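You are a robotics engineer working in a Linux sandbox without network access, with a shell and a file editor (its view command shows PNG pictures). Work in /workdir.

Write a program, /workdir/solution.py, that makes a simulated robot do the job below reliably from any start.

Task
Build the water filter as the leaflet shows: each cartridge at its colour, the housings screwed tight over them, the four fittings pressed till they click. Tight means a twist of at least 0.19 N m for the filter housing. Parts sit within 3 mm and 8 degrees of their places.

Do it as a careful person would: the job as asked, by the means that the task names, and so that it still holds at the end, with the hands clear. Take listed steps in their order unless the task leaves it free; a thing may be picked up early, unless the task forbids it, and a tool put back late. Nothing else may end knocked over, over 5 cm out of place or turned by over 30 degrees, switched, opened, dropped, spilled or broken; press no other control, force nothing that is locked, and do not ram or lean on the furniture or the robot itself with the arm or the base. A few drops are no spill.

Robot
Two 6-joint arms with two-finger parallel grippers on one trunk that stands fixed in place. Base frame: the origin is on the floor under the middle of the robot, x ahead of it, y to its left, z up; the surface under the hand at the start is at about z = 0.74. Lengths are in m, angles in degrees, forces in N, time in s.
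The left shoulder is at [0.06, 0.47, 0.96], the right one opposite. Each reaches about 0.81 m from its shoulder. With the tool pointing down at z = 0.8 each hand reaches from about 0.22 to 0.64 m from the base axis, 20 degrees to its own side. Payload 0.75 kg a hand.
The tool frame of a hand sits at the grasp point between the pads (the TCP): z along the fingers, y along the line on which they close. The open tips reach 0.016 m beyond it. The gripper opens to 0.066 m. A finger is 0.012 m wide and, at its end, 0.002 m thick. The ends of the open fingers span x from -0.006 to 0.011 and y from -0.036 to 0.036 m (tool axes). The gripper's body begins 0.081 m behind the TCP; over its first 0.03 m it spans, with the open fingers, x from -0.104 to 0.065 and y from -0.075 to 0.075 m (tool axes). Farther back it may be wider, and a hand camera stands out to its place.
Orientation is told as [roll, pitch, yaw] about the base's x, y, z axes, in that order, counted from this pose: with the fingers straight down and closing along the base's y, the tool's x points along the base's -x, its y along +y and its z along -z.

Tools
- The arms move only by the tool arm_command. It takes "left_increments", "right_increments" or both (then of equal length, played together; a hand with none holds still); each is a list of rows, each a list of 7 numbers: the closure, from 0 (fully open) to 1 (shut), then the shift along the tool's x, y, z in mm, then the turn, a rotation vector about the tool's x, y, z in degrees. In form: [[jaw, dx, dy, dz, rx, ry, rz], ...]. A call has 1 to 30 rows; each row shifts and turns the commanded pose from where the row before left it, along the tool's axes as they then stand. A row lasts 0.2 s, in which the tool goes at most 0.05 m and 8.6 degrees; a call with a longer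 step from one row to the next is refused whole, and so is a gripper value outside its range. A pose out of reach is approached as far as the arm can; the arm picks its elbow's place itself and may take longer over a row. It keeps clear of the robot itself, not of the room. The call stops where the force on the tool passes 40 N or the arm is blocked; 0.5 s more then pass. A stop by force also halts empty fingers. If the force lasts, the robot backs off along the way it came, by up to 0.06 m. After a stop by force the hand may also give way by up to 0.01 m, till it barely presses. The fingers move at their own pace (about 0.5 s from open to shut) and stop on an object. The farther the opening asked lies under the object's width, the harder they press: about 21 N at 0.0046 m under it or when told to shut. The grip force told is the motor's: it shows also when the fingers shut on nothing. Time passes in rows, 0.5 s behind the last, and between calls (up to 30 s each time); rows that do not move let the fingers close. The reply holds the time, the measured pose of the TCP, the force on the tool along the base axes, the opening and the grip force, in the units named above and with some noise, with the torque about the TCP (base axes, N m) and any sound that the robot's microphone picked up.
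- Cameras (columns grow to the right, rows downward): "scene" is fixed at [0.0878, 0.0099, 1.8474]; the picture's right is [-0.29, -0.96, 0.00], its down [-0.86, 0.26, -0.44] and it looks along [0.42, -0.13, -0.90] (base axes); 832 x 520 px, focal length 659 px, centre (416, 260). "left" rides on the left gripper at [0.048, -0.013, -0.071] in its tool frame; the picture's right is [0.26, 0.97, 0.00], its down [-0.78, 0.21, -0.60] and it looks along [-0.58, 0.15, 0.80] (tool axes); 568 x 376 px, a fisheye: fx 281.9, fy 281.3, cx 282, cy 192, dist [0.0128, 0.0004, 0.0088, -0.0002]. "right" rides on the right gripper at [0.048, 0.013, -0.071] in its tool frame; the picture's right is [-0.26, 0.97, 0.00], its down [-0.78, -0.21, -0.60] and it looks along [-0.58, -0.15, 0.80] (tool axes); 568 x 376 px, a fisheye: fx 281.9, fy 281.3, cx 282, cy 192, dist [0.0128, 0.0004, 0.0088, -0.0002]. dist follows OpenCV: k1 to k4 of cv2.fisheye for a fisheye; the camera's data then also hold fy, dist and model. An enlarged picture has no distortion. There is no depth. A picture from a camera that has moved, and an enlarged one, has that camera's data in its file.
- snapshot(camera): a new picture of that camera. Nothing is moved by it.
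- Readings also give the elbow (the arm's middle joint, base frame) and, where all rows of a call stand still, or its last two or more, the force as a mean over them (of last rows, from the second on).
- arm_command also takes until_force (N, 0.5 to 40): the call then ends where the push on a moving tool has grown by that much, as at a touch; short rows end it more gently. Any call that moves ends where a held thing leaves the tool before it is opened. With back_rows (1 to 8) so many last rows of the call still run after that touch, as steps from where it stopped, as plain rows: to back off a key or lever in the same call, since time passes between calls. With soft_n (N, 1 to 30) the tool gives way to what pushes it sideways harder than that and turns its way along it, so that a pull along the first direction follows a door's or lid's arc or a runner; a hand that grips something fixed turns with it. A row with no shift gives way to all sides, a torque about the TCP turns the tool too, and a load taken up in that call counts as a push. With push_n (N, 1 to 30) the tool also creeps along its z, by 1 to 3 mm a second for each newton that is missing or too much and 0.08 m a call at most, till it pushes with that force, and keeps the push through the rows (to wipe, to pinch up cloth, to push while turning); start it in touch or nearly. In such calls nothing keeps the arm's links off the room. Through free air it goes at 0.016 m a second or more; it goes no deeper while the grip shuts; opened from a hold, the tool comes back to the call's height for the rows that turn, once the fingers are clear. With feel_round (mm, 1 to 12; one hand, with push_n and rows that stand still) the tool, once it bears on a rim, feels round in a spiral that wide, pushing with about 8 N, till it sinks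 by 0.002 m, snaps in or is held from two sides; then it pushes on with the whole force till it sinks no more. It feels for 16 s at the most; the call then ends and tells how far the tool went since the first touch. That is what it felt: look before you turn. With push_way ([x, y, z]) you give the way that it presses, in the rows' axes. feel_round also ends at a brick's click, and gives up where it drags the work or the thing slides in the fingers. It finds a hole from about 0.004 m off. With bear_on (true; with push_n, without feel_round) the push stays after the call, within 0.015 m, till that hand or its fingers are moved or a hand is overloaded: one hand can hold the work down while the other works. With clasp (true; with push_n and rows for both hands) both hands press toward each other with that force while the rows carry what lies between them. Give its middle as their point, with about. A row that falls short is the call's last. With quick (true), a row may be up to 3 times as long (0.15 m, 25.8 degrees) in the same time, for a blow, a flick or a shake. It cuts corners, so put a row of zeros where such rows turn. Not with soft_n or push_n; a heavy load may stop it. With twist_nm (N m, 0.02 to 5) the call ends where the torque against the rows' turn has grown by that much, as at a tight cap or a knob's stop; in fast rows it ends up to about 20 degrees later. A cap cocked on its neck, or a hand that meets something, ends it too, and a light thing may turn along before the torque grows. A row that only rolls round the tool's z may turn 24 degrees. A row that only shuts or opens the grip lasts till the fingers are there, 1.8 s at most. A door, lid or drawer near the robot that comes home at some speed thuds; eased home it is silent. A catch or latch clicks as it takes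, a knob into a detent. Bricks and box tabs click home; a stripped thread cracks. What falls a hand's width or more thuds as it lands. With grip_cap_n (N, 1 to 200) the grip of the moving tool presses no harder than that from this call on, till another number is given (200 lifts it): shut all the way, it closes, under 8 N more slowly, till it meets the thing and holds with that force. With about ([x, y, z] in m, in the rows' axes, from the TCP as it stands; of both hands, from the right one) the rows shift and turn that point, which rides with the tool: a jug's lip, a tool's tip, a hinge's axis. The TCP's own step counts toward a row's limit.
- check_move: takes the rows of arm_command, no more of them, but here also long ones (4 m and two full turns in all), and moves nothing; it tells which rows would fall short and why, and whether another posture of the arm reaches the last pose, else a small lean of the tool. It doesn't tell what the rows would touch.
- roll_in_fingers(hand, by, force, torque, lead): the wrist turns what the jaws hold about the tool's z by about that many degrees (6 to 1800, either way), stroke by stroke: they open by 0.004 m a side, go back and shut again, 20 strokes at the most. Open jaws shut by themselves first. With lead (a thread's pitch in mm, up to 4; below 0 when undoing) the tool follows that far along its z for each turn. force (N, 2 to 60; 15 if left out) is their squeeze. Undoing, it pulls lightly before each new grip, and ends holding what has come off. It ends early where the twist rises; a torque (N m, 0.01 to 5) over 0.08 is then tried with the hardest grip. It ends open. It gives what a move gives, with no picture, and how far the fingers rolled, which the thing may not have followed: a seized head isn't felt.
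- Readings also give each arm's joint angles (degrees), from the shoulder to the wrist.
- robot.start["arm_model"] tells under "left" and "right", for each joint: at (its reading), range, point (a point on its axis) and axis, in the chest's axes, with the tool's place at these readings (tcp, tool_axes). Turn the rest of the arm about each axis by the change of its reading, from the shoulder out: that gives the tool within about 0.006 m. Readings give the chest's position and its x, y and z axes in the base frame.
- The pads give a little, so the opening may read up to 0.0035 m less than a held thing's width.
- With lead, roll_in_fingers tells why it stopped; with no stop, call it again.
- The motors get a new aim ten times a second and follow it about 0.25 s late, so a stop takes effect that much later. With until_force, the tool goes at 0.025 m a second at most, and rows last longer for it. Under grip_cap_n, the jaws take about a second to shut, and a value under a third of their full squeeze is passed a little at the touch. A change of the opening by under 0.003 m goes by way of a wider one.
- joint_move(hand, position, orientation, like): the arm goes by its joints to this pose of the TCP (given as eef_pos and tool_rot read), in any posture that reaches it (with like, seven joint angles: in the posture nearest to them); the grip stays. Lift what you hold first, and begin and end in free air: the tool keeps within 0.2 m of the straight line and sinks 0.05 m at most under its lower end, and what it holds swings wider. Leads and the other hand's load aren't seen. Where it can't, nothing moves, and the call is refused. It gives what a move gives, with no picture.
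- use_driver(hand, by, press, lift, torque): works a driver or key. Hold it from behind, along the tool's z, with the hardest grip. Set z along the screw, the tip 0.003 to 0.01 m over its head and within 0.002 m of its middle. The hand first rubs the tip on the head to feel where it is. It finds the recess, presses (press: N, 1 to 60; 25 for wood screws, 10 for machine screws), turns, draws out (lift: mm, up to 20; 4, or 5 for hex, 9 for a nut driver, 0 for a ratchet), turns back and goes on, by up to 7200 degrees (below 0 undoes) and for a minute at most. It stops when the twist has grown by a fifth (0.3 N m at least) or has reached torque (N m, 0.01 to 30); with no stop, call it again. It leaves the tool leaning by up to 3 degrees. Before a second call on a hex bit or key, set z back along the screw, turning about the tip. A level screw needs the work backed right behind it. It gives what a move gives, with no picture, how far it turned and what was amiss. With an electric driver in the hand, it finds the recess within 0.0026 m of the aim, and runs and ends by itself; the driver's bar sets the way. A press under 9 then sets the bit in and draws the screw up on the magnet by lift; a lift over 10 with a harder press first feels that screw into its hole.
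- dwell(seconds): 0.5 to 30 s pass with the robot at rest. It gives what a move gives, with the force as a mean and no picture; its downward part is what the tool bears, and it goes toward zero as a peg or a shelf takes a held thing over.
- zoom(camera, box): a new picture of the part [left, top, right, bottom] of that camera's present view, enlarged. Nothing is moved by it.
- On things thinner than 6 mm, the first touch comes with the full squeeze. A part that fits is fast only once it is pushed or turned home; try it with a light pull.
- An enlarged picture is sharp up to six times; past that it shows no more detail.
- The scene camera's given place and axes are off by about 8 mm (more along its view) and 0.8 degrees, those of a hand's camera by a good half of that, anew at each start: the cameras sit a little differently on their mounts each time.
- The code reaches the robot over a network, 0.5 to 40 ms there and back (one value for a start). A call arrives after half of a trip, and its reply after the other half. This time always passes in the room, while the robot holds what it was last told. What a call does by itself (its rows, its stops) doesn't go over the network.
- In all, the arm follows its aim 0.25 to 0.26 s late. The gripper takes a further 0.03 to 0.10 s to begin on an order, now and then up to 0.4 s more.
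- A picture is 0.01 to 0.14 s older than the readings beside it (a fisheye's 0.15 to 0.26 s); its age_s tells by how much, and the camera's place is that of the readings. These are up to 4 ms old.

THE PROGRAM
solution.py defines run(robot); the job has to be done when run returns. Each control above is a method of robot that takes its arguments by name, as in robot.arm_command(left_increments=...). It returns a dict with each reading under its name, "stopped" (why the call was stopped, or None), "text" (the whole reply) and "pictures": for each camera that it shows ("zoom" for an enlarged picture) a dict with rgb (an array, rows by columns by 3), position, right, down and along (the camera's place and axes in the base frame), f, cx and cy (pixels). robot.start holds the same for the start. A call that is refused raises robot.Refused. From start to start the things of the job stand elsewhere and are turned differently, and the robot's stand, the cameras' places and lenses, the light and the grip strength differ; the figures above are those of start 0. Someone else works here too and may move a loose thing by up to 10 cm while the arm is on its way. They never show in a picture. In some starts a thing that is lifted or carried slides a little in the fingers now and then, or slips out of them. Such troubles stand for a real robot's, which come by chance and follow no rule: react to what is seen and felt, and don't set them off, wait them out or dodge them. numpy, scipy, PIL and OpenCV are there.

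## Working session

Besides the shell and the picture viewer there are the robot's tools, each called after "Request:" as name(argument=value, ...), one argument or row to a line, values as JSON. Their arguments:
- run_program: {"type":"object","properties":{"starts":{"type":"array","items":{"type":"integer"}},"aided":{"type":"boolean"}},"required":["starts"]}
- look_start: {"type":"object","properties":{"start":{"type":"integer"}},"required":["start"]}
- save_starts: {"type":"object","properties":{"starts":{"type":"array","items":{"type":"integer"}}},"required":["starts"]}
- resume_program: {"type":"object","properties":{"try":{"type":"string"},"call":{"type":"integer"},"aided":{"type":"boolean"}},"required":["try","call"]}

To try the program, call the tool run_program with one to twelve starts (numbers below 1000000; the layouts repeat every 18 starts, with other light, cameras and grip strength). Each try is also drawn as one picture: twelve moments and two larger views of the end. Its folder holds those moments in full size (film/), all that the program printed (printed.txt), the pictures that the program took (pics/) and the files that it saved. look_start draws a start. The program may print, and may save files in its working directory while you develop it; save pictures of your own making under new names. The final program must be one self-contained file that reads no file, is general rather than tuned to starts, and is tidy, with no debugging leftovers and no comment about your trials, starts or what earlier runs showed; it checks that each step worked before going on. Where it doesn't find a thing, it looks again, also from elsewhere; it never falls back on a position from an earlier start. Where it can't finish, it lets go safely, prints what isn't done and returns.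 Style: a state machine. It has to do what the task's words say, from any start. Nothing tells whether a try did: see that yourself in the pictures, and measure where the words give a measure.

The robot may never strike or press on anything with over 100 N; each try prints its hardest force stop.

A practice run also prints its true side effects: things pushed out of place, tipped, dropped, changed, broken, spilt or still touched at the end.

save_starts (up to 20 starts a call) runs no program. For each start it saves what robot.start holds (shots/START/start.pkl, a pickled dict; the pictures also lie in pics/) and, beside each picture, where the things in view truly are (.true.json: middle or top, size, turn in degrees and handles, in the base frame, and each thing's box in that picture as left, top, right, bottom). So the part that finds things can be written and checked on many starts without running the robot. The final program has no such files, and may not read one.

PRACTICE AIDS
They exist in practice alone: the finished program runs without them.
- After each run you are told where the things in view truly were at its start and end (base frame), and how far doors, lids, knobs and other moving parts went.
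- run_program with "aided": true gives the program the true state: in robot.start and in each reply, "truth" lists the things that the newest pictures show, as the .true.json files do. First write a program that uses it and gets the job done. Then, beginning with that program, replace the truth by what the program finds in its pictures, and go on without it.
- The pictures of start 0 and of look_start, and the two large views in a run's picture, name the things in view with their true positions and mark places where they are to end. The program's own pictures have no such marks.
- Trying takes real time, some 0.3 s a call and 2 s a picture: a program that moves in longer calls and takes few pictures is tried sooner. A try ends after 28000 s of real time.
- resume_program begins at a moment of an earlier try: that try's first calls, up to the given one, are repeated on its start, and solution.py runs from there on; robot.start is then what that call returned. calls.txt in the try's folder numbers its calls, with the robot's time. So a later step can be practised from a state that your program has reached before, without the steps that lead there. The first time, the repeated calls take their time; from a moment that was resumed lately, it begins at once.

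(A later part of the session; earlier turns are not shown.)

```bash
cd /workdir; cat src/g_world.py
```

```text
# ------------------------------------------------------------------------------------- world

STANDING, UPSIDE_DOWN = np.eye(3), rot_x(np.pi)
LYING, LYING_OVER = rot_x(np.pi / 2), rot_x(-np.pi / 2)
UNSEEN = Shape().box((200, -800, 740), (950, 500, 880))       # where things may stand
TRUNK = Shape().box((-200, -620, 500), (195, 620, 838))


@dataclass(eq=False)
class Kind:
    name: str
    shape: Shape
    middle: tuple               # a point near its centre, in millimetres
    rests: tuple                # the ways in which it can rest on a level surface, and their odds
    round: bool = True
    colour: tuple = None        # the usual colour as View.colours gives it, and the tolerance
    probes: tuple = ()          # heights on its axis where it shows this colour
    bore: float = 0.0           # a radius that passes its bore, in millimetres
    roughness: float = 0.15     # how far its edges may lie from the model's, in millimetres
    support: float = 0.5        # how much of its outline a picture must bear out


def cartridge_kind(name, colour, tolerance):
    return Kind(name, cartridge_shape(), (0, 0, 45.6), ((STANDING, 0), (LYING, -0.08)),
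                colour=(colour, tolerance), probes=(15, 35, 55, 75), bore=13.5)


FINGERS = Kind("fingers", finger_bodies(0), (0, 0, 0), ())
BASE = Kind("filter base", base_shape(), (0, 0, 0), ((STANDING, 0),), False)
BOARD = Kind("board", board_shape(), (0, 0, 0), ((STANDING, 0),), False, roughness=0.5, support=0.45)
LEAFLET = Kind("leaflet", leaflet_shape(), (0, 70, 132), ((STANDING, 0),), False, roughness=3.0, support=0.35)
SEDIMENT = cartridge_kind("sediment cartridge", (-0.3, 0.07, -0.2), (0.5, 0.09, 0.16))
CARBON = cartridge_kind("carbon cartridge", (-1.55, 0, 0), (0.85, 0.18, 0.25))
FINE = cartridge_kind("fine cartridge", (-1.0, -0.4, 0.5), (0.8, 0.25, 0.25))
HOUSING = Kind("housing", housing_shape(), (0, 0, 55.5), ((STANDING, 0), (LYING, -0.03), (UPSIDE_DOWN, -0.2)),
               colour=((-0.75, -0.17, 0.07), (0.5, 0.15, 0.17)), probes=(45, 60, 75, 90), support=0.45)
STOPPER = Kind("vent stopper", stopper_shape(), (0, 0, 19), ((STANDING, 0), (LYING, -0.08), (UPSIDE_DOWN, -0.15)),
               colour=((-1.0, 0.85, -0.1), (0.9, 0.35, 0.4)), probes=(18, 22, 26), roughness=0.3, support=0.55)
KNOB = Kind("tap knob", knob_shape(), (0, 0, 9.5), ((STANDING, 0), (LYING, -0.2)),
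            colour=((-1.4, 0, 0), (0.85, 0.18, 0.25)), probes=(5, 10, 15), roughness=0.3, support=0.6)
ELBOW = Kind("inlet elbow", elbow_shape(), (4, 0, 24), ((LYING, 0), (LYING_OVER, 0), (UPSIDE_DOWN, -0.25)), False,
             colour=((-0.8, 0.01, 0), (0.7, 0.13, 0.2)), probes=(16, 24, 32), roughness=0.3, support=0.6)
SPOUT = Kind("spout", spout_shape(), (15, 0, 55), ((rot_x(1.67), 0), (rot_x(-1.67), 0)), False,
             roughness=0.5, support=0.5)


class Thing(Body):
    """A thing in the room.  Its parent is the arm that holds it or the base that it sits in."""

    def __init__(self, belief, kind, parent=None):
        super().__init__(belief, np.eye(4), spread(0), parent, np.array(kind.middle) * MM)
        self.kind, self.shape, self.known = kind, kind.shape, False
        self.radius = norm(self.shape.points - self.pivot).max()

    @property
    def points(self):
        return apply(self.pose, self.shape.points)

    def distance(self, points):
        return self.shape.distance(apply(inverse(self.pose), points))


@dataclass
class Lead:
    """A place where a picture may show a thing."""
    view: View
    rest: np.ndarray        # the pose in which the thing would rest there
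    doubt: np.ndarray
    match: Match
    odds: float

    @property
    def merit(self):
        return self.match.merit + self.odds


class World:
    """What is known of the room, and how pictures add to it."""

    AREA = np.array([(0.2, -0.75), (0.95, 0.45)])

    def __init__(self, robot):
        self.robot, self.belief = robot, Belief()
        self.arms = [Arm(robot, self.belief, side) for side in ("right", "left")]
        self.lens = robot.start["pictures"]["scene"]
        self.camera = Camera(self.belief, camera_pose(self.lens), spread(8 * MM, 12 * MM, 0.8 * DEG))
        kinds = BOARD, BASE, LEAFLET, FINE, CARBON, SEDIMENT, HOUSING, HOUSING, HOUSING, STOPPER, KNOB, ELBOW, SPOUT
        self.things = [Thing(self.belief, kind) for kind in kinds]
        self.board, self.base, self.leaflet, *self.parts = self.things
        self.fingers = {arm: Thing(self.belief, FINGERS, arm) for arm in self.arms}
        self.clothes = Shape()
        self.mirages = []       # kinds and places that the scene camera showed and a hand camera did not

    def known(self, *left_out):
        return [thing for thing in self.things if thing.known and thing not in left_out]

    def seated(self):
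        return [part for part in self.parts if part.parent is self.base]

    def level(self, points):
        """The height of the table, the board, its blocks or the base under each point."""
        height = np.full(points.shape[:-1], TABLE)
        for thing, top in ((self.board, TABLE + BOARD_THICKNESS), (self.base, TABLE + BOARD_THICKNESS + BASE_HEIGHT)):
            local = apply(inverse(thing.pose), points)
            for corners in thing.shape.points[:8 * len(thing.shape.hulls) * thing.known].reshape(-1, 8, 3):
                low, high = corners.min(0), corners.max(0)
                height[np.all((local[..., :2] > low[:2]) & (local[..., :2] < high[:2]), -1)] = top + high[2]
        return height

    def sockets(self, kind):
        """The things in whose holes or on whose posts such a part may stand, and where its foot then is."""
        holes = [(self.board, (x, y, z - 12)) for x, y, z in HOLDERS] + [(self.base, (*hole, -12)) for hole in (INLET, VENT, OUTLET)]
        posts = [(self.base, (*boss, 9.7)) for boss in BOSSES]
        sockets = holes if kind in (STOPPER, ELBOW, SPOUT) else posts if kind in (SEDIMENT, CARBON, FINE, HOUSING) else []
        feet = [apply(support.pose, np.array(place) * MM) for support, place in sockets]
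        return [support for support, _ in sockets], np.reshape(feet, (-1, 3))

    def riders(self):
        """The board and what rests on it."""
        loose = [thing for thing in self.known(self.board, self.leaflet) if thing.parent is None]
        return [self.board] + [thing for thing in loose if self.level(thing.middle[None])[0] > TABLE]

    @contextmanager
    def supposing(self, move):
        """Within this, the board and what rests on it are taken to be shifted by so much."""
        places = [(thing, thing.local) for thing in self.riders()]
        for thing, place in places:
            thing.local = shift(move) @ place
        try:
            yield
        finally:
            for thing, place in places:
                thing.local = place

    def ground(self, thing):
        """Takes in that a loose part stands in a socket, or rests on what is under it."""
        supports, feet = self.sockets(thing.kind)
        misses = norm((feet - thing.pose[:3, 3]) * (1, 1, 0.4))
        if thing.pose[2, 2] > 0.9 and np.any(misses < 6 * MM):
            support = supports[misses.argmin()]
            for axis, doubt in enumerate(np.array([1, 1, 1.5 if support is self.board else 4]) * MM):
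                foot, socket = thing.pose[:3, 3], self.sockets(thing.kind)[1][misses.argmin()]
                self.belief.observe((thing.jacobian(foot) - support.jacobian(foot))[axis], (socket - foot)[axis], doubt)
            return
        points = thing.points
        levels = self.level(points[:, None] + circle(UP, 4)[0] * 4 * MM)
        surely, perhaps = points[:, 2] - levels.min(1), points[:, 2] - levels.max(1)
        gaps = surely if surely.min() < 0 else perhaps
        if surely.min() < 0 or 0 < perhaps.min() < 8 * MM:
            self.belief.observe(thing.jacobian(points[gaps.argmin()])[2], -gaps.min(), 0.7 * MM)

    # -- pictures of the scene camera

    def scene_pixels(self, points):
        local = apply(inverse(self.camera.pose), points)
        return local[:, :2] / local[:, 2:] * self.lens["f"] + (self.lens["cx"], self.lens["cy"])

    def scene_zoom(self, corner, size):
        return self.robot.zoom(camera="scene", box=[*corner.tolist(), *(corner + size).tolist()])["pictures"]["zoom"]

    def close_up(self, points):
        """An enlarged picture from the scene camera that takes in these points."""
        whole, pixels = np.array(self.lens["rgb"].shape[1::-1]), self.scene_pixels(points)
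        size = whole * np.clip(np.max((np.ptp(pixels, axis=0) + 12) / whole), 1 / 6, 1)
        corner = np.clip((pixels.min(0) + pixels.max(0) - size) / 2, 0, whole - size)
        return View(self.scene_zoom(corner, size), self.camera)

    def overview(self):
        """The scene camera's whole view, pieced together at twice its size."""
        half = np.array(self.lens["rgb"].shape[1::-1]) / 2
        tiles = [[self.scene_zoom(half * (column, row), half) for column in (0, 1)] for row in (0, 1)]
        rgb = np.vstack([np.hstack([tile["rgb"] for tile in row]) for row in tiles])
        return View({**tiles[0][0], "rgb": rgb}, self.camera)

    # -- measuring

    def members(self, thing):
        """The shapes by which to fit a thing; while it is lost, what sits on it counts as well."""
        riders = [other for other in self.things if other.parent is thing and not thing.known]
        return [(thing.shape, np.eye(4))] + [(other.shape, other.local) for other in riders]

    def fitter(self, view, thing):
        view.pose = view.camera.pose
        hiders = [(other.shape, other.pose, -2.5 * MM if other is self.board else 1 * MM) for other in self.known(thing)
                  if (other.parent is not thing or thing.known) and (other is not self.board or thing in self.parts)]
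        for arm in self.arms:
            if arm.camera is view.camera:
                hiders.append((finger_bodies(arm.gap), arm.pose, 1 * MM))
            elif view.camera is self.camera:
                hiders.append((arm.shape(), np.eye(4), 0))
        return Fitter(view, self.members(thing), thing.pivot, hiders, thing.kind.roughness * MM)

    def expectation(self, view, thing):
        """How the thing's pose before the camera depends on the errors, and the covariance of that pose."""
        jacobian = thing.jacobian(thing.middle) - view.camera.jacobian(thing.middle)
        return jacobian, jacobian @ self.belief.covariance @ jacobian.T + spread(0.15 * MM, tilt=0.05 * DEG) ** 2

    def match(self, view, thing, fitter, effort, start=None):
        """Fits the thing near where it is believed to be.  None: the picture doesn't bear that out."""
        doubt = np.linalg.cholesky(self.expectation(view, thing)[1])
        match = fitter.fit(thing.pose, doubt, effort) if start is None else fitter.refine(start, thing.pose, doubt, (3, 2))
        return match if match.support > thing.kind.support and match.strain < 6.5 else None

    def take_in(self, view, thing, match):
        self.belief.update(*self.expectation(view, thing), twist_between(thing.pose, match.pose, thing.middle), match.information)
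        if thing in self.parts and thing.parent is None:
            self.ground(thing)

    def track(self, view, thing, doubts, fitter=None, effort=1, gain=0.08):
        """Measures the thing, allowing for greater movement while that adds so much to the support.

        Returns whether it was found; None if too little of it is in view.
        """
        fitter, kept = fitter or self.fitter(view, thing), self.belief.covariance.copy()
        if len(fitter.outline(thing.pose)[0]) < 20:
            return None
        best = None
        for number, doubt in enumerate(doubts):
            thing.loosen(doubt)
            match = self.match(view, thing, fitter, effort + number)
            self.belief.covariance = kept.copy()
            if best and (match is None or match.support < best[0].support + gain):
                break
            best = match and (match, doubt)
            if match and match.support > thing.kind.support + 0.3:
                break
        if best:
            thing.loosen(best[1])
            self.take_in(view, thing, best[0])
        return bool(best)

    def is_there(self, view, thing):
        """Whether the picture bears out the thing's place.  None: too little of it is in view."""
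        fitter = self.fitter(view, thing)
        whole = len(Fitter(view, fitter.members, thing.pivot).outline(thing.pose, border=None)[0])
        match = fitter.refine(thing.pose, thing.pose, spread(2 * MM, tilt=0.002 / thing.radius), (5, 3, 2))
        return None if match.count < max(0.6 * whole, 12) else match.support > 0.8 * thing.kind.support

    def refresh(self):
        """Forgets the places of things that the scene camera no longer shows there."""
        loose = [thing for thing in self.known(self.board, self.leaflet) if thing.parent is None]
        view = self.close_up(np.vstack([thing.points for thing in loose]))
        for thing in loose:
            if self.is_there(view, thing) is False and self.is_there(self.close_up(thing.points), thing) is False:
                thing.known = False

    def take_white(self, view):
        """Notes how this camera shows the white top of the base."""
        top = apply(self.base.pose, np.array([(x, -16, 0) for x in range(-120, 121, 10)]) * MM)
        pixels = view.project(top)
        x, y = pixels[view.contains(pixels)].astype(int).T
        if len(x) > 5:
            view.camera.white = np.percentile(view.rgb[y, x], 75, axis=0)

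    # -- finding

    def has_colour(self, view, kind, points):
        """Whether the picture has the kind's colour at each point, or round it where a bore may be in the way."""
        mean, tolerance = kind.colour
        ring = np.vstack([np.zeros(3), circle(view.pose[:3, 2], 6)[0] * kind.bore * MM])
        fits = np.all(np.abs(view.colours(view.project(points[:, None] + ring)) - mean) < tolerance, -1)
        return fits[:, 0] | (fits.sum(1) > 3)

    def places(self, view, thing, rest, step, near):
        """Where the thing's middle might be if it rests in this way."""
        kind = thing.kind
        low, high = self.AREA if near is None else (near[:2] - 0.13, near[:2] + 0.13)
        x, y = np.meshgrid(*(np.arange(a, b, step) for a, b in zip(low, high + (0.12 * (kind is LEAFLET), 0))))
        places = np.column_stack([x.ravel(), y.ravel(), 0 * x.ravel()])
        ground = {BASE: TABLE + BOARD_THICKNESS + BASE_HEIGHT - 26.5 * MM, BOARD: TABLE, LEAFLET: TABLE}
        foot = 0.45 * np.ptp(thing.shape.points[:, 1]) * np.vstack([np.eye(2, 3), -np.eye(2, 3)])
        level = ground[kind] if kind in ground else np.sort(self.level(places[:, None] + foot), 1)[:, 1:3].mean(1)
        places[:, 2] = level - ((thing.shape.points - thing.pivot) @ rest[2]).min()
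        places = places[view.contains(view.project(places)) & ((places - view.eye) @ view.pose[:3, 2] > 0.05)]
        if kind.colour:
            places = places[self.has_colour(view, kind, places)]
        if thing in self.parts and len(places):
            places = places[view.is_busy(places, min(thing.radius, 0.035)) & (self.clothes.distance(places) > -0.02)]
            for other in self.known(thing, self.board):
                if other.kind is not HOUSING:
                    back = inverse(other.pose)
                    places = places[~other.shape.hides(apply(back, view.eye), apply(back, places), -2 * MM)]
        return places

    def sweep(self, view, thing, rest, places, step):
        """Rough poses at which the thing's outline lies on edges of the picture, best first."""
        fitter, found = Fitter(view, self.members(thing), thing.pivot), []
        if thing.kind.round and abs(rest[2, 2]) > 0.99:
            mains, turns = [0.0], [0.0]
        else:
            mains = [-np.pi / 2] if thing.kind in (BOARD, LEAFLET) else np.arange(6) * np.pi / 3
            count = int(np.ceil(np.pi / 3 * thing.radius / (1.5 * step)))
            turns = (np.arange(count) - (count - 1) / 2) * np.pi / 3 / count
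        size = np.median(norm(places - view.eye)) * (0.2 if thing in self.parts and np.ptp(thing.shape.points @ rest[2]) < 0.06 else 0.11)
        cells = np.floor((places - places.min(0))[:, :2] / size) @ (1, 1000)
        for cell in np.unique(cells):
            group = places[cells == cell]
            centre = group[norm(group - group.mean(0)).argmin()]
            for main in mains:
                found += fitter.slide(frame(rot_z(main) @ rest, centre) @ shift(-thing.pivot), group, turns, step)
        return sorted(found, key=lambda entry: -entry[0])

    def rest_doubt(self, thing, pose, across, yaw):
        """The doubt about a thing that rests on something, given that about its place and turn."""
        if thing not in self.parts:
            return spread(across, *{BASE: (2 * MM, 0.7 * DEG), BOARD: (0.5 * MM, 0.1 * DEG), LEAFLET: (6 * MM, DEG)}[thing.kind], yaw)
        uneven = np.ptp(self.level(apply(pose, thing.pivot + 1.15 * (thing.shape.points - thing.pivot)))) > 0
        if abs(pose[2, 2]) < 0.99 or not thing.kind.round:
            return spread(across, (5 if uneven else 1.5) * MM, (10 if uneven else 6) * DEG, yaw)
        return spread(across, (5 if uneven else 1) * MM, (8 if uneven and thing.kind is KNOB else 0.7) * DEG, DEG)

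    def try_out(self, view, thing, rough, step, count, odds):
        """Fits the thing at the best few of the rough poses."""
        fitter, tried, leads, least = self.fitter(view, thing), [], [], 0.0
        for score, pose in rough[:120]:
            fresh = all(np.any(np.array(gap_between(pose, other)) > (2 * step, 0.5)) for other in tried)
            if len(tried) < count and score > least and fresh and self.has_room(thing, pose):
                tried, least = tried + [pose], max(least, 0.55 * score)
                doubt = self.rest_doubt(thing, pose, step, step / thing.radius)
                doubt += spread(0) if thing in self.parts else spread(0, 10 * MM, 0.7 * DEG, 0)
                match = fitter.fit(pose, doubt, 0.15, 1)
                hidden = 1 - match.count / max(len(Fitter(view, fitter.members, thing.pivot).outline(match.pose, border=None)[0]), 1)
                if match.count >= 12 and self.looks_like(view, thing.kind, match.pose):
                    leads.append(Lead(view, pose, doubt, match, odds - hidden ** 2 * (thing in self.parts)))
        return leads

    def look_closer(self, thing, lead, pictures):
        points = apply(lead.match.pose, thing.shape.points)
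        shown = [view for view in pictures if view.contains(view.project(points), 20).all()]
        pictures += [] if shown else [self.close_up(points)]
        view = shown[0] if shown else pictures[-1]
        match = self.fitter(view, thing).refine(lead.match.pose, lead.rest, lead.doubt, (8, 5, 3, 2))
        return Lead(view, lead.rest, lead.doubt, match, lead.odds)

    def propped(self, thing, lead):
        """Leads for a small part that leans on something, near another lead."""
        step, rough = 2 * MM, []
        grid = np.array([(x, y, 0) for x in range(-5, 6) for y in range(-5, 6)]) * step
        for tilt in np.arange(25, 130, 22) * DEG:
            for spin in [0.0] if thing.kind.round else np.arange(12) * np.pi / 6:
                rest = rot_x(tilt) @ rot_z(spin)
                middle = apply(lead.match.pose, thing.pivot)
                height = self.level(middle[None])[0] - ((thing.shape.points - thing.pivot) @ rest[2]).min()
                rough += self.sweep(lead.view, thing, rest, lead.view.on_level(lead.view.project(middle), height) + grid, step)[:3]
        return self.try_out(lead.view, thing, sorted(rough, key=lambda entry: -entry[0]), step, 5, -0.05)

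    def find(self, view, thing, near=None):
        """Looks for the thing all over the picture, or near a place."""
        thing.known, kind, leads = False, thing.kind, []
        step = 0.004 + 0.03 * thing.radius
        for number, (rest, odds) in enumerate(kind.rests):
            if (kind, number) not in view.sweeps:
                places = self.places(view, thing, rest, step, near)
                view.sweeps[kind, number] = self.sweep(view, thing, rest, places, step) if len(places) else []
            leads += self.try_out(view, thing, view.sweeps[kind, number], step, 3 if odds else 5, odds)
        places = self.sockets(kind)[1] + UP * thing.pivot[2]
        places = places[view.contains(view.project(places))]
        if len(places):
            places = (places[:, None] + circle(UP, 12)[0] * thing.pivot[0]).reshape(-1, 3)
            seated = self.try_out(view, thing, self.sweep(view, thing, STANDING, places, step), step, 2, 0.0)
            leads += [lead for lead in seated if lead.match.pose[2, 2] > np.cos(9 * DEG)]
        for lead in leads if view.camera is self.camera else []:
            middle = apply(lead.match.pose, thing.pivot)
            lead.odds -= 0.1 * sum(other is kind and norm(place - middle) < 0.012 for other, place in self.mirages)
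        leads.sort(key=lambda lead: -lead.merit)
        leads = [lead for lead in leads[:4] if lead.merit > max(0.6 * kind.support, 0.75 * leads[0].merit)]
        if view.camera is self.camera and thing in self.parts:
            pictures = []
            leads = sorted((self.look_closer(thing, lead, pictures) for lead in leads), key=lambda lead: -lead.merit)
        if leads and thing.radius < 0.03 and leads[0].merit < 0.76:
            leads += self.propped(thing, leads[0])
        best = max(leads, key=lambda lead: lead.merit, default=None)
        if best and best.merit > kind.support - 0.05:
            thing.put(best.rest, self.rest_doubt(thing, best.rest, 0.05, 0.2))
            match = self.match(best.view, thing, self.fitter(best.view, thing), 1, best.match.pose)
            if match and match.count >= 20:
                thing.known = True
                self.take_in(best.view, thing, match)
        return thing.known

    def covered(self, kind, pose):
        """The cartridges on the base that such a part at this pose would stand over."""
        return [part for part in self.seated() if kind is HOUSING and part.kind.bore and norm(part.pose[:3, 3] - pose[:3, 3]) < 0.01]

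    def has_room(self, thing, pose):
        core = apply(pose, thing.pivot + 0.6 * (thing.shape.points[::5] - thing.pivot))
        others = self.known(thing, self.board, self.leaflet, *self.covered(thing.kind, pose))
        return thing not in self.parts or all(other.distance(core).min() > -6 * MM * (other is self.base) for other in others)

    def looks_like(self, view, kind, pose):
        if not kind.colour or self.covered(kind, pose):
            return True
        return self.has_colour(view, kind, apply(pose, np.outer(kind.probes, UP) * MM)).mean() > 0.5

    def find_clothes(self, view):
        """Takes large patches of strong colour, and table beside the board that is out of view, for heaps of cloth."""
        cell = 0.005
        x, y = np.meshgrid(np.arange(0.1, 1.0, cell), np.arange(-0.95, 0.65, cell))
        ground = np.dstack([x, y, 0 * x + TABLE + 0.03])
        pixels, local = view.project(ground), np.abs(apply(inverse(self.board.pose), ground))
        beside = (np.abs(local[..., 0] - 0.44) < 0.115) & (local[..., 1] < 0.23) & self.board.known
        strong = np.where(view.contains(pixels), norm(view.colours(pixels)[..., 1:]) > 0.55, beside)
        strong = cv2.morphologyEx(np.uint8(strong), cv2.MORPH_CLOSE, np.ones((3, 3)))
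        strong = cv2.morphologyEx(strong, cv2.MORPH_OPEN, cv2.getStructuringElement(cv2.MORPH_ELLIPSE, (13, 13)))
        count, labels = cv2.connectedComponents(cv2.erode(strong, np.ones((5, 5))))
        self.clothes = Shape()
        for label in range(1, count):
            patch = ground[labels == label][:, :2]
            rim = patch[(patch @ circle(UP, 10)[0][:, :2].T).argmax(0)]
            crown = rim + (patch.mean(0) - rim) * np.minimum(0.05 / norm(patch.mean(0) - rim), 0.5)[:, None]
            corners = [(*xy, z) for ring, z in ((rim, TABLE), (rim, TABLE + 0.03), (crown, TABLE + 0.085)) for xy in ring]
            self.clothes.hull(np.array(corners) / MM)

    def survey(self):
        """Looks with the scene camera for everything whose place isn't known."""
        view = self.overview()
        for thing in self.things:
            if not thing.known and self.find(view, thing) and thing is self.base:
                self.take_white(view)
                self.find_clothes(view)
```

```bash
cd /workdir; cat src/c_vision.py; cat dev/dbg.py
```

```text
# ------------------------------------------------------------------------------------ vision

class View:
    """A picture without distortion, and the camera that took it."""

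    def __init__(self, picture, camera):
        self.rgb, self.camera = picture["rgb"], camera
        self.focal, self.centre = picture["f"], np.array([picture["cx"], picture["cy"]])
        self.size = np.array(self.rgb.shape[1::-1])
        self.smooth = cv2.GaussianBlur(self.rgb.astype(np.float32), (0, 0), 0.7) + 25
        self.blank = cv2.dilate(cv2.erode(np.uint8(self.rgb.max(2) == 0), np.ones((3, 3))), np.ones((13, 13))) > 0
        self.fields, self.sweeps = {}, {}
        self.pose = camera.pose

    @property
    def eye(self):
        return self.pose[:3, 3]

    def project(self, points):
        local = (points - self.eye) @ self.pose[:3, :3]
        return local[..., :2] / np.maximum(local[..., 2:], 1e-3) * self.focal + self.centre

    def rays(self, pixels):
        flat = (np.asarray(pixels) - self.centre) / self.focal
        return np.concatenate([flat, np.ones_like(flat[..., :1])], -1) @ self.pose[:3, :3].T

    def on_level(self, pixels, height):
        rays = self.rays(pixels)
        return self.eye + rays * ((height - self.eye[2]) / rays[..., 2])[..., None]

    def contains(self, pixels, border=3):
        x, y = np.moveaxis(np.clip(pixels, 0, self.size - 1).astype(int), -1, 0)
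        return np.all((pixels >= border) & (pixels < self.size - border), -1) & ~self.blank[y, x]

    def pixel_size(self, point):
        return max((point - self.eye) @ self.pose[:3, 2], 0.03) / self.focal

    def sample(self, image, pixels):
        pixels = pixels.astype(np.float32)
        return cv2.remap(image, pixels[..., 0], pixels[..., 1], cv2.INTER_LINEAR, borderMode=cv2.BORDER_REPLICATE)

    def colours(self, pixels):
        """Brightness, redness and blueness at the pixels, as logarithms against the camera's white."""
        x, y = np.moveaxis(np.clip(pixels, 0, self.size - 1).astype(int), -1, 0)
        red, green, blue = np.moveaxis(np.log((self.smooth[y, x] - 25) / self.camera.white + 0.05), -1, 0)
        return np.stack([(red + green + blue) / 3, red - green, blue - green], -1)

    def edge_field(self, blur):
        """Thin edges as doubled-angle vectors, spread so that a line scores 1 on itself."""
        if None not in self.fields:
            gx, gy = (cv2.Sobel(self.smooth, cv2.CV_32F, *order, scale=1 / 8) for order in ((1, 0), (0, 1)))
            cos2, sin2 = np.mean(gx * gx - gy * gy, 2), np.mean(2 * gx * gy, 2)
            contrast = np.sqrt(np.mean((gx * gx + gy * gy) / self.smooth ** 2, 2))
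            power = np.hypot(cos2, sin2) + 1e-12
            angle = np.arctan2(sin2, cos2) / 2
            x, y = np.meshgrid(*(np.arange(n, dtype=np.float32) for n in self.size))
            ahead, behind = (cv2.remap(power, x + k * np.cos(angle), y + k * np.sin(angle), cv2.INTER_LINEAR) for k in (1, -1))
            weight = np.clip((contrast - 0.008) / 0.022, 0, 1) * (power >= ahead) * (power >= behind)
            self.fields[None] = np.dstack([cos2, sin2]) * (weight / power)[..., None]
        if blur not in self.fields:
            field = cv2.GaussianBlur(self.fields[None], (0, 0), blur) * np.float32(2.5 * blur)
            self.fields[blur] = field / np.maximum(norm(field), 1)[..., None]
        return self.fields[blur]

    def is_busy(self, points, radius):
        """Whether the picture has edges within this distance of each point."""
        self.edge_field(1.5)
        width = 2 * int(radius / self.pixel_size(np.median(points, axis=0))) + 5
        amount = cv2.blur(norm(self.fields[None]), (width, width)) * width
        x, y = self.project(points).astype(int).T
        return amount[y, x] > 0.9


def camera_pose(picture):
    axes = np.column_stack([picture["right"], picture["down"], picture["along"]])
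    return frame(Rotation.from_matrix(axes).as_matrix(), picture["position"])


@dataclass
class Match:
    pose: np.ndarray
    support: float      # share of the visible edge points that lie on an edge of the picture
    count: int          # visible edge points
    strain: float       # how far the pose lies from the guess, in standard deviations
    information: np.ndarray

    @property
    def merit(self):
        return self.support - 0.003 * self.strain ** 2


def spread(across, height=None, tilt=0.0, yaw=None):
    """Columns that span the uncertainty of a pose, as twists."""
    return np.diag([across, across, across if height is None else height, tilt, tilt, tilt if yaw is None else yaw])


class Fitter:
    """Fits the pose of a rigid group of shapes to the edges of one picture."""

    def __init__(self, view, members, pivot, hiders=(), roughness=0.15 * MM):
        self.view, self.members, self.pivot = view, members, np.asarray(pivot)
        self.hiders, self.roughness = hiders, roughness

    def outline(self, pose, step=5.0, border=3):
        """The edges that the camera sees; with no border, also those outside the picture."""
        view = self.view
        spacing = step * view.pixel_size(apply(pose, self.pivot))
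        placed = [(shape, pose @ at) for shape, at in self.members]
        parts = []
        for i, (shape, at) in enumerate(placed):
            points, tangents, tones = shape.edges(apply(inverse(at), view.eye), spacing)
            points, tangents = apply(at, points), tangents @ at[:3, :3].T
            keep = (points - view.eye) @ view.pose[:3, 2] > 0.015
            if border is not None:
                keep &= view.contains(view.project(points), border)
            for other, where, grow in [(*m, 0.5 * MM) for m in placed[:i] + placed[i + 1:]] + list(self.hiders):
                back = inverse(where)
                keep[keep] = ~other.hides(apply(back, view.eye), apply(back, points[keep]), grow)
            parts.append((points[keep], tangents[keep], tones[keep]))
        return [np.concatenate(column) for column in zip(*parts)]

    def directions(self, points, tangents):
        pixels = self.view.project(points)
        return pixels, unit(self.view.project(points + tangents * 1e-4) - pixels)

    def scores(self, points, tangents, twists, pivot, blur):
        """How well the outline lies on edges of the picture after each of these twists."""
        view = self.view
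        turns, to_camera = rot(twists[:, 3:]), view.pose[:3, :3]
        axes = (turns.transpose(0, 2, 1) @ to_camera).astype(np.float32)
        offset = ((pivot + twists[:, :3] - view.eye) @ to_camera).astype(np.float32)
        local = (points - pivot).astype(np.float32) @ axes + offset[:, None]
        flat = local[..., :2] / np.maximum(local[..., 2:], np.float32(0.01))
        along = tangents.astype(np.float32) @ axes
        dx, dy = (along[..., k] - flat[..., k] * along[..., 2] for k in (0, 1))
        pixels = flat * np.float32(view.focal) + view.centre.astype(np.float32)
        field = cv2.remap(view.edge_field(blur), pixels[..., 0], pixels[..., 1], cv2.INTER_NEAREST)
        return np.mean((field[..., 0] * (dy * dy - dx * dx) - field[..., 1] * 2 * dx * dy) / (dx * dx + dy * dy + 1e-9), 1)

    def slide(self, pose, places, turns, step):
        """The best poses among those with the pivot at these places and turned by these angles."""
        view, pivot, found = self.view, apply(pose, self.pivot), []
        points, tangents, _ = self.outline(pose, 3.0, None)
        chosen = np.linspace(0, len(points) - 1, min(len(points), 72)).astype(int)
        field = view.edge_field(float(np.clip(2 ** np.round(np.log2(0.55 * step / view.pixel_size(pivot))), 1, 16)))
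        offsets = (view.project(places) - view.project(pivot)).astype(np.float32)
        for turn in turns:
            pixels, along = self.directions((points[chosen] - pivot) @ rot_z(turn).T + pivot, tangents[chosen] @ rot_z(turn).T)
            weights = np.column_stack([along[:, 1] ** 2 - along[:, 0] ** 2, -2 * along[:, 0] * along[:, 1]]) / len(chosen)
            values = cv2.remap(field, offsets[:, None] + pixels.astype(np.float32), None, cv2.INTER_NEAREST)
            scores = values.reshape(len(places), -1) @ weights.ravel().astype(np.float32)
            for _ in range(3):
                best = scores.argmax()
                found.append((scores[best], turn, places[best]))
                scores[norm(places - places[best]) < 3 * step] = -1
        found.sort(key=lambda entry: -entry[0])
        return [(score, frame(rot_z(turn), place) @ shift(-pivot) @ pose) for score, turn, place in found[:8]]

    def search(self, guess, doubt, effort, keep):
        """The likeliest poses within the doubt about the guess, by a shrinking random search."""
        points, tangents, _ = self.outline(guess)
        if len(points) < 12:
            return []
        chosen = np.linspace(0, len(points) - 1, min(len(points), 120)).astype(int)
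        points, tangents = points[chosen], tangents[chosen]
        pivot = apply(guess, self.pivot)
        random = np.random.default_rng(1)
        steps = random.standard_normal((int(3000 * effort), doubt.shape[1])) * 1.2
        steps[0] = 0
        slopes = (self.slopes(points, self.directions(points, tangents)[1], pivot) @ doubt)
        values, vectors = np.linalg.eigh(slopes.T @ slopes / len(points))
        pixels = np.sqrt(np.maximum(values, 1e-9))
        blurs = [blur for blur in (12, 6, 3) if blur < pixels.max() * 0.6] + [1.5]
        for blur in blurs:
            for _ in range(2):
                merit = self.scores(points, tangents, steps @ doubt.T, pivot, blur) - 0.004 * np.sum(steps ** 2, 1)
                order = np.argsort(-merit)
                best = self.distinct(steps[order[:400]], vectors * pixels, blur, 24)
                stride = vectors * np.minimum(blur * 0.7 / pixels, 0.7)
                steps = np.vstack([best, np.repeat(best, 36, 0) + random.standard_normal((36 * len(best), len(pixels))) @ stride.T])
        return [moved(guess, doubt @ step, pivot) for step in self.distinct(best, vectors * pixels, 3.0, keep)]

    @staticmethod
    def distinct(steps, metric, apart, count):
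        places, kept = steps @ metric, []
        free = np.ones(len(steps), bool)
        while free.any() and len(kept) < count:
            kept.append(np.argmax(free))
            free &= norm(places - places[kept[-1]]) > apart
        return steps[kept]

    def slopes(self, points, along, pivot):
        """Pixels by which each edge point moves across its edge, per unit of twist."""
        view = self.view
        local = (points - view.eye) @ view.pose[:3, :3]
        across = np.column_stack([-along[:, 1], along[:, 0]])
        rate = np.column_stack([across, -np.sum(across * local[:, :2], 1) / local[:, 2]]) * (view.focal / local[:, 2:])
        rate = rate @ view.pose[:3, :3].T
        return np.hstack([rate, np.cross(points - pivot, rate)])

    def offsets(self, pixels, along, tones, reach):
        """For each edge point, how far across it the picture's edge lies, and how clear it is."""
        across = np.column_stack([-along[:, 1], along[:, 0]])
        steps = np.arange(-reach - 2, reach + 2.1, 0.5)
        grid = pixels[:, None] + across[:, None] * steps[:, None]
        profile = sum(self.view.sample(self.view.smooth, grid + k * along[:, None]) for k in (-1.5, 0, 1.5)) / 3
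        rise = (profile[:, 4:] - profile[:, :-4]) / 2
        steep = norm(rise)
        clear = norm(rise / profile[:, 2:-2])[:, 1:-1] / np.sqrt(3)
        fits = (rise[:, 1:-1] @ np.float32([0.25, 0.25, 0.5])) * tones[:, None] <= 0
        left, middle, right = steep[:, :-2], steep[:, 1:-1], steep[:, 2:]
        peak = (middle >= left) & (middle > right) & fits & (clear > 0.01)
        merit = peak * np.minimum(clear, 0.15) ** 0.7 * np.exp(-(steps[3:-3] / (reach + 0.5)) ** 2)
        best = np.arange(len(pixels)), merit.argmax(1)
        left, middle, right, found = left[best], middle[best], right[best], merit[best] > 0
        offset = steps[3:-3][best[1]] + 0.25 * (left - right) / np.minimum(left - 2 * middle + right, -1e-9)
        return np.where(found, offset, 0), found * np.minimum(clear[best] / 0.035, 1)

    def refine(self, start, guess, doubt, reaches=(5, 3, 2)):
        """Weighs the edges near the outline against the doubt; the outline may swell or shrink a little."""
        pivot = apply(guess, self.pivot)
        step = np.linalg.lstsq(doubt, twist_between(guess, start, pivot), rcond=None)[0]
        pose = moved(guess, doubt @ step, pivot)
        noise = max(0.45, 0.7 * self.roughness / self.view.pixel_size(pivot))
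        for reach in reaches:
            points, tangents, tones = self.outline(pose)
            if len(points) < 12:
                return Match(pose, 0.0, len(points), 0.0, np.zeros((6, 6)))
            pixels, along = self.directions(points, tangents)
            reach *= max(1.0, noise / 0.7)
            offset, clear = self.offsets(pixels, along, tones, reach)
            slopes = np.column_stack([self.slopes(points, along, apply(pose, self.pivot)), np.full(len(points), 1.2 * noise)])
            rates, change = np.hstack([slopes[:, :6] @ doubt, slopes[:, 6:]]), np.zeros(len(step) + 1)
            for width in (2.0, 1.3, 0.9, 0.7):
                miss = (offset - rates @ change) / (width * reach)
                weight = clear * np.maximum(1 - miss ** 2, 0) ** 2 / noise ** 2 * min(1, 16 / len(points))
                normal = rates.T @ (rates * weight[:, None]) + np.eye(len(change))
                change = np.linalg.solve(normal, rates.T @ (weight * offset) - np.append(step, 0))
            step = step + change[:-1]
            pose = moved(guess, doubt @ step, pivot)
        support = np.mean(clear * np.exp(-0.5 * ((offset - rates @ change) / (2 * noise)) ** 2))
        full = slopes.T @ (slopes * weight[:, None])
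        information = full[:6, :6] - np.outer(full[6, :6], full[6, :6]) / (full[6, 6] + 1)
        return Match(pose, support, len(points), np.hypot(norm(step), change[-1]), information)

    def fit(self, guess, doubt, effort=1.0, keep=3):
        matches = [self.refine(start, guess, doubt) for start in self.search(guess, doubt, effort, keep)]
        if not matches:
            return Match(guess, 0.0, 0, 0.0, np.zeros((6, 6)))
        best = max(matches, key=lambda match: match.merit)
        return self.refine(best.pose, guess, doubt, (3, 2))
"""dev hooks: logging, overlays, checkpoints. Nothing here goes into the final file."""
import sys,core,pickle,time,os,traceback,builtins
from core import *
import shapefit
np.set_printoptions(precision=1,suppress=True,linewidth=220)
S=dict(n=0,calls=0,job=None,t=0,f=None,last=None,verbose=False)
def log(*a,show=False):
    if S['f'] is None: S['f']=open('log.txt','a')
    print(f"[{S['calls']} t{S['t']:.0f}]",*a,file=S['f'],flush=True)
    if show or S['verbose']: builtins.print(f"[{S['calls']}]",*a)
core.print=lambda *a: log(*a,show=not str(a[0]).startswith('Setback'))
class Rob:
    def __init__(s,r): s._r=r; s.start=r.start; s.Refused=r.Refused
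    def __getattr__(s,k):
        f=getattr(s._r,k)
        def g(**kw):
            r=f(**kw); S['calls']+=1; S['t']=r.get('time_s') or S['t']
            if r.get('truth'): S['truth']=r['truth']; pickle.dump((S['calls'],r['truth']),open('truth.pkl','ab'))
            h=[l[:170] for l in r['text'].split('\n') if not l.startswith(('time_s','left_','right_','chest','stops so','stopped')) and 'joints allow' not in l] if k not in('zoom','snapshot') else []
            if h or r.get('stopped'): log('  !!',*h,(r.get('stopped') or '')[:110])
            return r
        return g
def wrap_(cls,name,before=None,after=None):
    f=getattr(cls,name)
    def g(self,*a,**k):
        if before: before(self,*a,**k)
        r=f(self,*a,**k)
        if after: after(r,self,*a,**k)
        return r
    g.__name__=name; setattr(cls,name,g)
def keep(r,self,*a,**k): S['last']=(self,r)
wrap_(Fitter,'refine',after=keep)
def m0(self,view,thing,*a,**k): S['last']=None; S['p0']=inverse(view.camera.pose)@thing.pose; S['c0']=view.camera.pose
def m1(r,self,view,thing,*a,**k):
    if S['last'] is None: log('    see',thing.kind.name,r); return
    F,m=S['last']; tw=twist_between(S['c0']@S['p0'],m.pose,apply(m.pose,thing.pivot)); S['n']+=1
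    log(f"    see#{S['n']}",thing.kind.name,bool(r),f'sup {m.support:.2f} n {m.count} st {m.strain:.1f}',tw[:3]/MM,tw[3:]/DEG)
    if view.camera is not self.camera or not r:
        try: cv2.imwrite(f"v{S['n']:03d}.jpg",shapefit.draw(F,m.pose,crop=False,size=568)[...,::-1],[1,80])
        except Exception as e: log('draw',e)
wrap_(World,'match',m0,m1)
def tr0(s,view,thing,*a,**k): S['n0']=S['n']; S['q0']=thing.pose
def tr1(r,s,view,thing,*a,**k):
    if r is None: log('    see',thing.kind.name,'None')
    elif S['n']-S['n0']>1 and r: log('    took',thing.kind.name,twist_between(S['q0'],thing.pose,thing.middle)/(MM,MM,MM,DEG,DEG,DEG))
wrap_(World,'track',tr0,tr1)
def line1(r,self,goal,*a,**k):
    t=twist_between(goal,self.pose,goal[:3,3]); log('   line z',round(goal[2,3],4),'err',t[:3]/MM,t[3:]/DEG,'F',self.reply[self.side+'_contact_force'])
wrap_(Arm,'line',after=line1)
def cmd1(r,s,aims,rest=0,**k):
    pickle.dump((S['calls'],s.side,s.aim,s.readings,S.get('prev'),rest,s.aim_known,s.reply[s.side+'_contact_force'],s.reply[s.side+'_wrist_torque'],s.held is not None,sys._getframe(2).f_code.co_name),open('cmd.pkl','ab'))
wrap_(Arm,'command',lambda s,*a,**k:S.update(prev=(s.aim,s.readings)),cmd1)
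def go1(r,self,arm,q):
    goal=arm.tool_at(q); t=twist_between(goal,arm.pose,goal[:3,3]); log('   go',arm.side,(q/DEG).round().astype(int),'err',t[:3]/MM,t[3:]/DEG)
wrap_(Skills,'go',after=go1)
wrap_(Arm,'grip',after=lambda r,s,o,**k: log('   grip',round(o,4),'gap',s.gap,s.reply[s.side+'_finger_force'],'F',s.reply[s.side+'_contact_force']))
def push1(r,s,force,*a,**k):
    th=s.held; log('   push',force,'F',s.reply[s.side+'_contact_force'],'' if th is None else (inverse(S['job'].world.base.pose)@th.pose)[:3,3]/MM)
wrap_(Arm,'push',after=push1)
wrap_(Skills,'lower',after=lambda r,s,leg,aside: log('  lower',leg.thing.kind.name,'->',round(r/MM,1),'aside',aside[:2]/MM,'off',(leg.thing.pose-leg.stop.pose)[:3,3]/MM,'sight',unit((leg.thing.pose-leg.arm.camera.pose)[:3,3])))
wrap_(Skills,'ease_in',before=lambda s,leg: S.update(h=s.height_over(leg)),after=lambda r,s,leg: log('   ease',r,round(S['h']/MM,1),round(s.height_over(leg)/MM,1)))
def seated(r,s,arm,th): log('  seated',th.kind.name,r,th.local[:3,3]/MM,'tilt %.1f yaw %.1f'%(np.degrees(np.arccos(min(th.local[2,2],1))),heading(th.local[:3,0])/DEG))
wrap_(Skills,'see_seated',after=seated)
wrap_(World,'is_there',after=lambda r,s,v,th: r is False and log('    not there',th.kind.name,round(S['last'][1].support,2),S['last'][1].count))
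wrap_(Skills,'span',before=lambda s,r: log('  stroke',r.arm.side,round(r.lean/DEG),round((r.first-r.last)/DEG)))
wrap_(Skills,'swing',after=lambda r,s,st,az,**k: log('   swing at %.0f twist %.2f'%(st.at/DEG,st.arm.twist/np.cos(st.lean)),'F',st.arm.force,'err',(apply(st.arm.pose,PINCH)-apply(s.screw_tool(st,st.at),PINCH))/MM))
wrap_(Skills,'turn',after=lambda r,s,st,*a: log('  turn %.0f+%.0f'%(S['job'].step.turned/DEG,r[0]/DEG),r[1],'yaw %.1f'%(heading(s.world.base.pose[:,0])/DEG)))
def drv(aims,*a,f=core.drive,**k):
    r=f(aims,*a,**k)
    if len(aims)>1: log('   both',r,*[(s.pose[:3,3]/MM,s.force,s.gap) for s in aims])
    return r
core.drive=drv
def sld(r): return r and (r.thing.kind.name,round(float(r.move[0]),3),round(heading(r.motion[:,0])/DEG),[p.kind.name for p in r.blockers],round(float(r.cost),1))
wrap_(Mover,'most_useful',after=lambda r,s,*a: log('  useful',round(s.hardship(np.eye(4)),1),sld(r),r and round(s.hardship(r.motion),1)))
def places(r,w): log('  survey',*[f"{t.kind.name.split()[-1][:3]}{'' if t.known else '?'}({t.middle[0]*1e3:.0f},{t.middle[1]*1e3:.0f},{t.middle[2]*1e3:.0f};{np.degrees(np.arccos(np.clip(t.pose[2,2],-1,1))):.0f})" for t in w.things],'yaw %.0f'%(heading(w.base.pose[:,0])/DEG))
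wrap_(World,'survey',after=places)
def desc(leg):
    a=leg.thing.pose@leg.grasp; T=leg.stop.pose@leg.grasp; s=leg.stop.support
    return f"{leg.thing.kind.name} {leg.arm.side} w{leg.width/MM:.0f} {np.degrees(np.arccos(-a[2,2])):.0f}>{np.degrees(np.arccos(-T[2,2])):.0f} {'table' if s is None else s.kind.name} c{leg.cost:.1f}"
def save(job,state):
    W=job.world; rb=W.robot; W.robot=None; P=job.planner.grasps; job.planner.grasps=None
    for a in W.arms: a.robot=None
    class Pk(pickle.Pickler):
        def persistent_id(s,o):
            if isinstance(o,Kind): return ('k',o.name)
            if isinstance(o,np.ndarray) and o.ndim==3 and o.dtype==np.uint8: return ('z',o.shape)
    Pk(open(f"ck{S['calls']}.pkl",'wb')).dump((job,state,S['n']))
    W.robot=rb; job.planner.grasps=P
    for a in W.arms: a.robot=rb
def load(path,robot):
    kinds={k.name:k for k in vars(core).values() if isinstance(k,Kind)}
    class U(pickle.Unpickler):
        def persistent_load(s,p): return kinds[p[1]] if p[0]=='k' else np.zeros(p[1],np.uint8)
    job,state,S['n']=U(open(path,'rb')).load(); W=job.world; W.robot=robot; job.planner.grasps={k:Grasps(k) for k in GRIPS}
    for a in W.arms: a.robot=robot
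    for t in W.things: t.shape=t.kind.shape
    S['calls']=int(path.split('ck')[-1][:-4]); return job,state
class Halt(BaseException): pass
def hook_states(until):
    for name in [n for n,f in vars(Job).items() if callable(f) and n in STATES]:
        def b(self,name=name):
            if until and not S.get('free') and until(self,name): raise Halt
            log(name.upper(),desc(self.leg) if name=='pick' else sld(self.slide) if name=='move_work' else ''); save(self,name)
        wrap_(Job,name,b)
STATES='look_round choose pick put screw tidy inspect move_work search set_down seat release'.split()
def force_fork():
    f=Job.plan
    def plan(self):
        W=self.world; due=self.due()
        if due and due[0].kind is STOPPER and not S.get('forked') and W.base.pose[2,2]<np.cos(0.6*DEG) and (W.base in self.slid or W.base.pose[0,0]<-.9) and self.slid:
            S['forked']=True; post=max(BOSSES[::2],key=lambda b:apply(W.base.pose,(b[0]*MM,0,0))[0])
            mo=moved(np.eye(4),np.eye(6)[5]*8*DEG,apply(W.base.pose,(-post[0]*MM,0,0))); self.slide=self.mover.turn_base(post,mo,W.parts)
            log('  FORK',sld(self.slide),W.base.pose[:2,3]/MM,heading(W.base.pose[:,0])/DEG,'to',(mo@W.base.pose)[:2,3]/MM)
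            if self.slide: return self.move_work
        return f(self)
    Job.plan=plan
def main(robot,ck=None,until=None,verbose=False,then=None):
    S['verbose']=verbose; R=Rob(robot); t=time.time(); c=time.process_time(); hook_states(until)
    try:
        if ck: job,state=load(ck,R); S['job']=job; job.run(getattr(job,state))
        else: job=S['job']=Job(R); job.run(job.look_round)
    except Halt:
        S['free']=True
        try:
            if then: S['job'].run(getattr(S['job'],then))
        except Exception: log(traceback.format_exc()[-700:],show=True)
    except Exception: log(traceback.format_exc()[-700:],show=True)
    log(f"END t{S['t']:.0f} real {time.time()-t:.0f} cpu {time.process_time()-c:.0f}",''.join('x' if s.done else '.' for s in S['job'].steps),'setbacks',open('log.txt').read().count('Setback:'),show=True)
```

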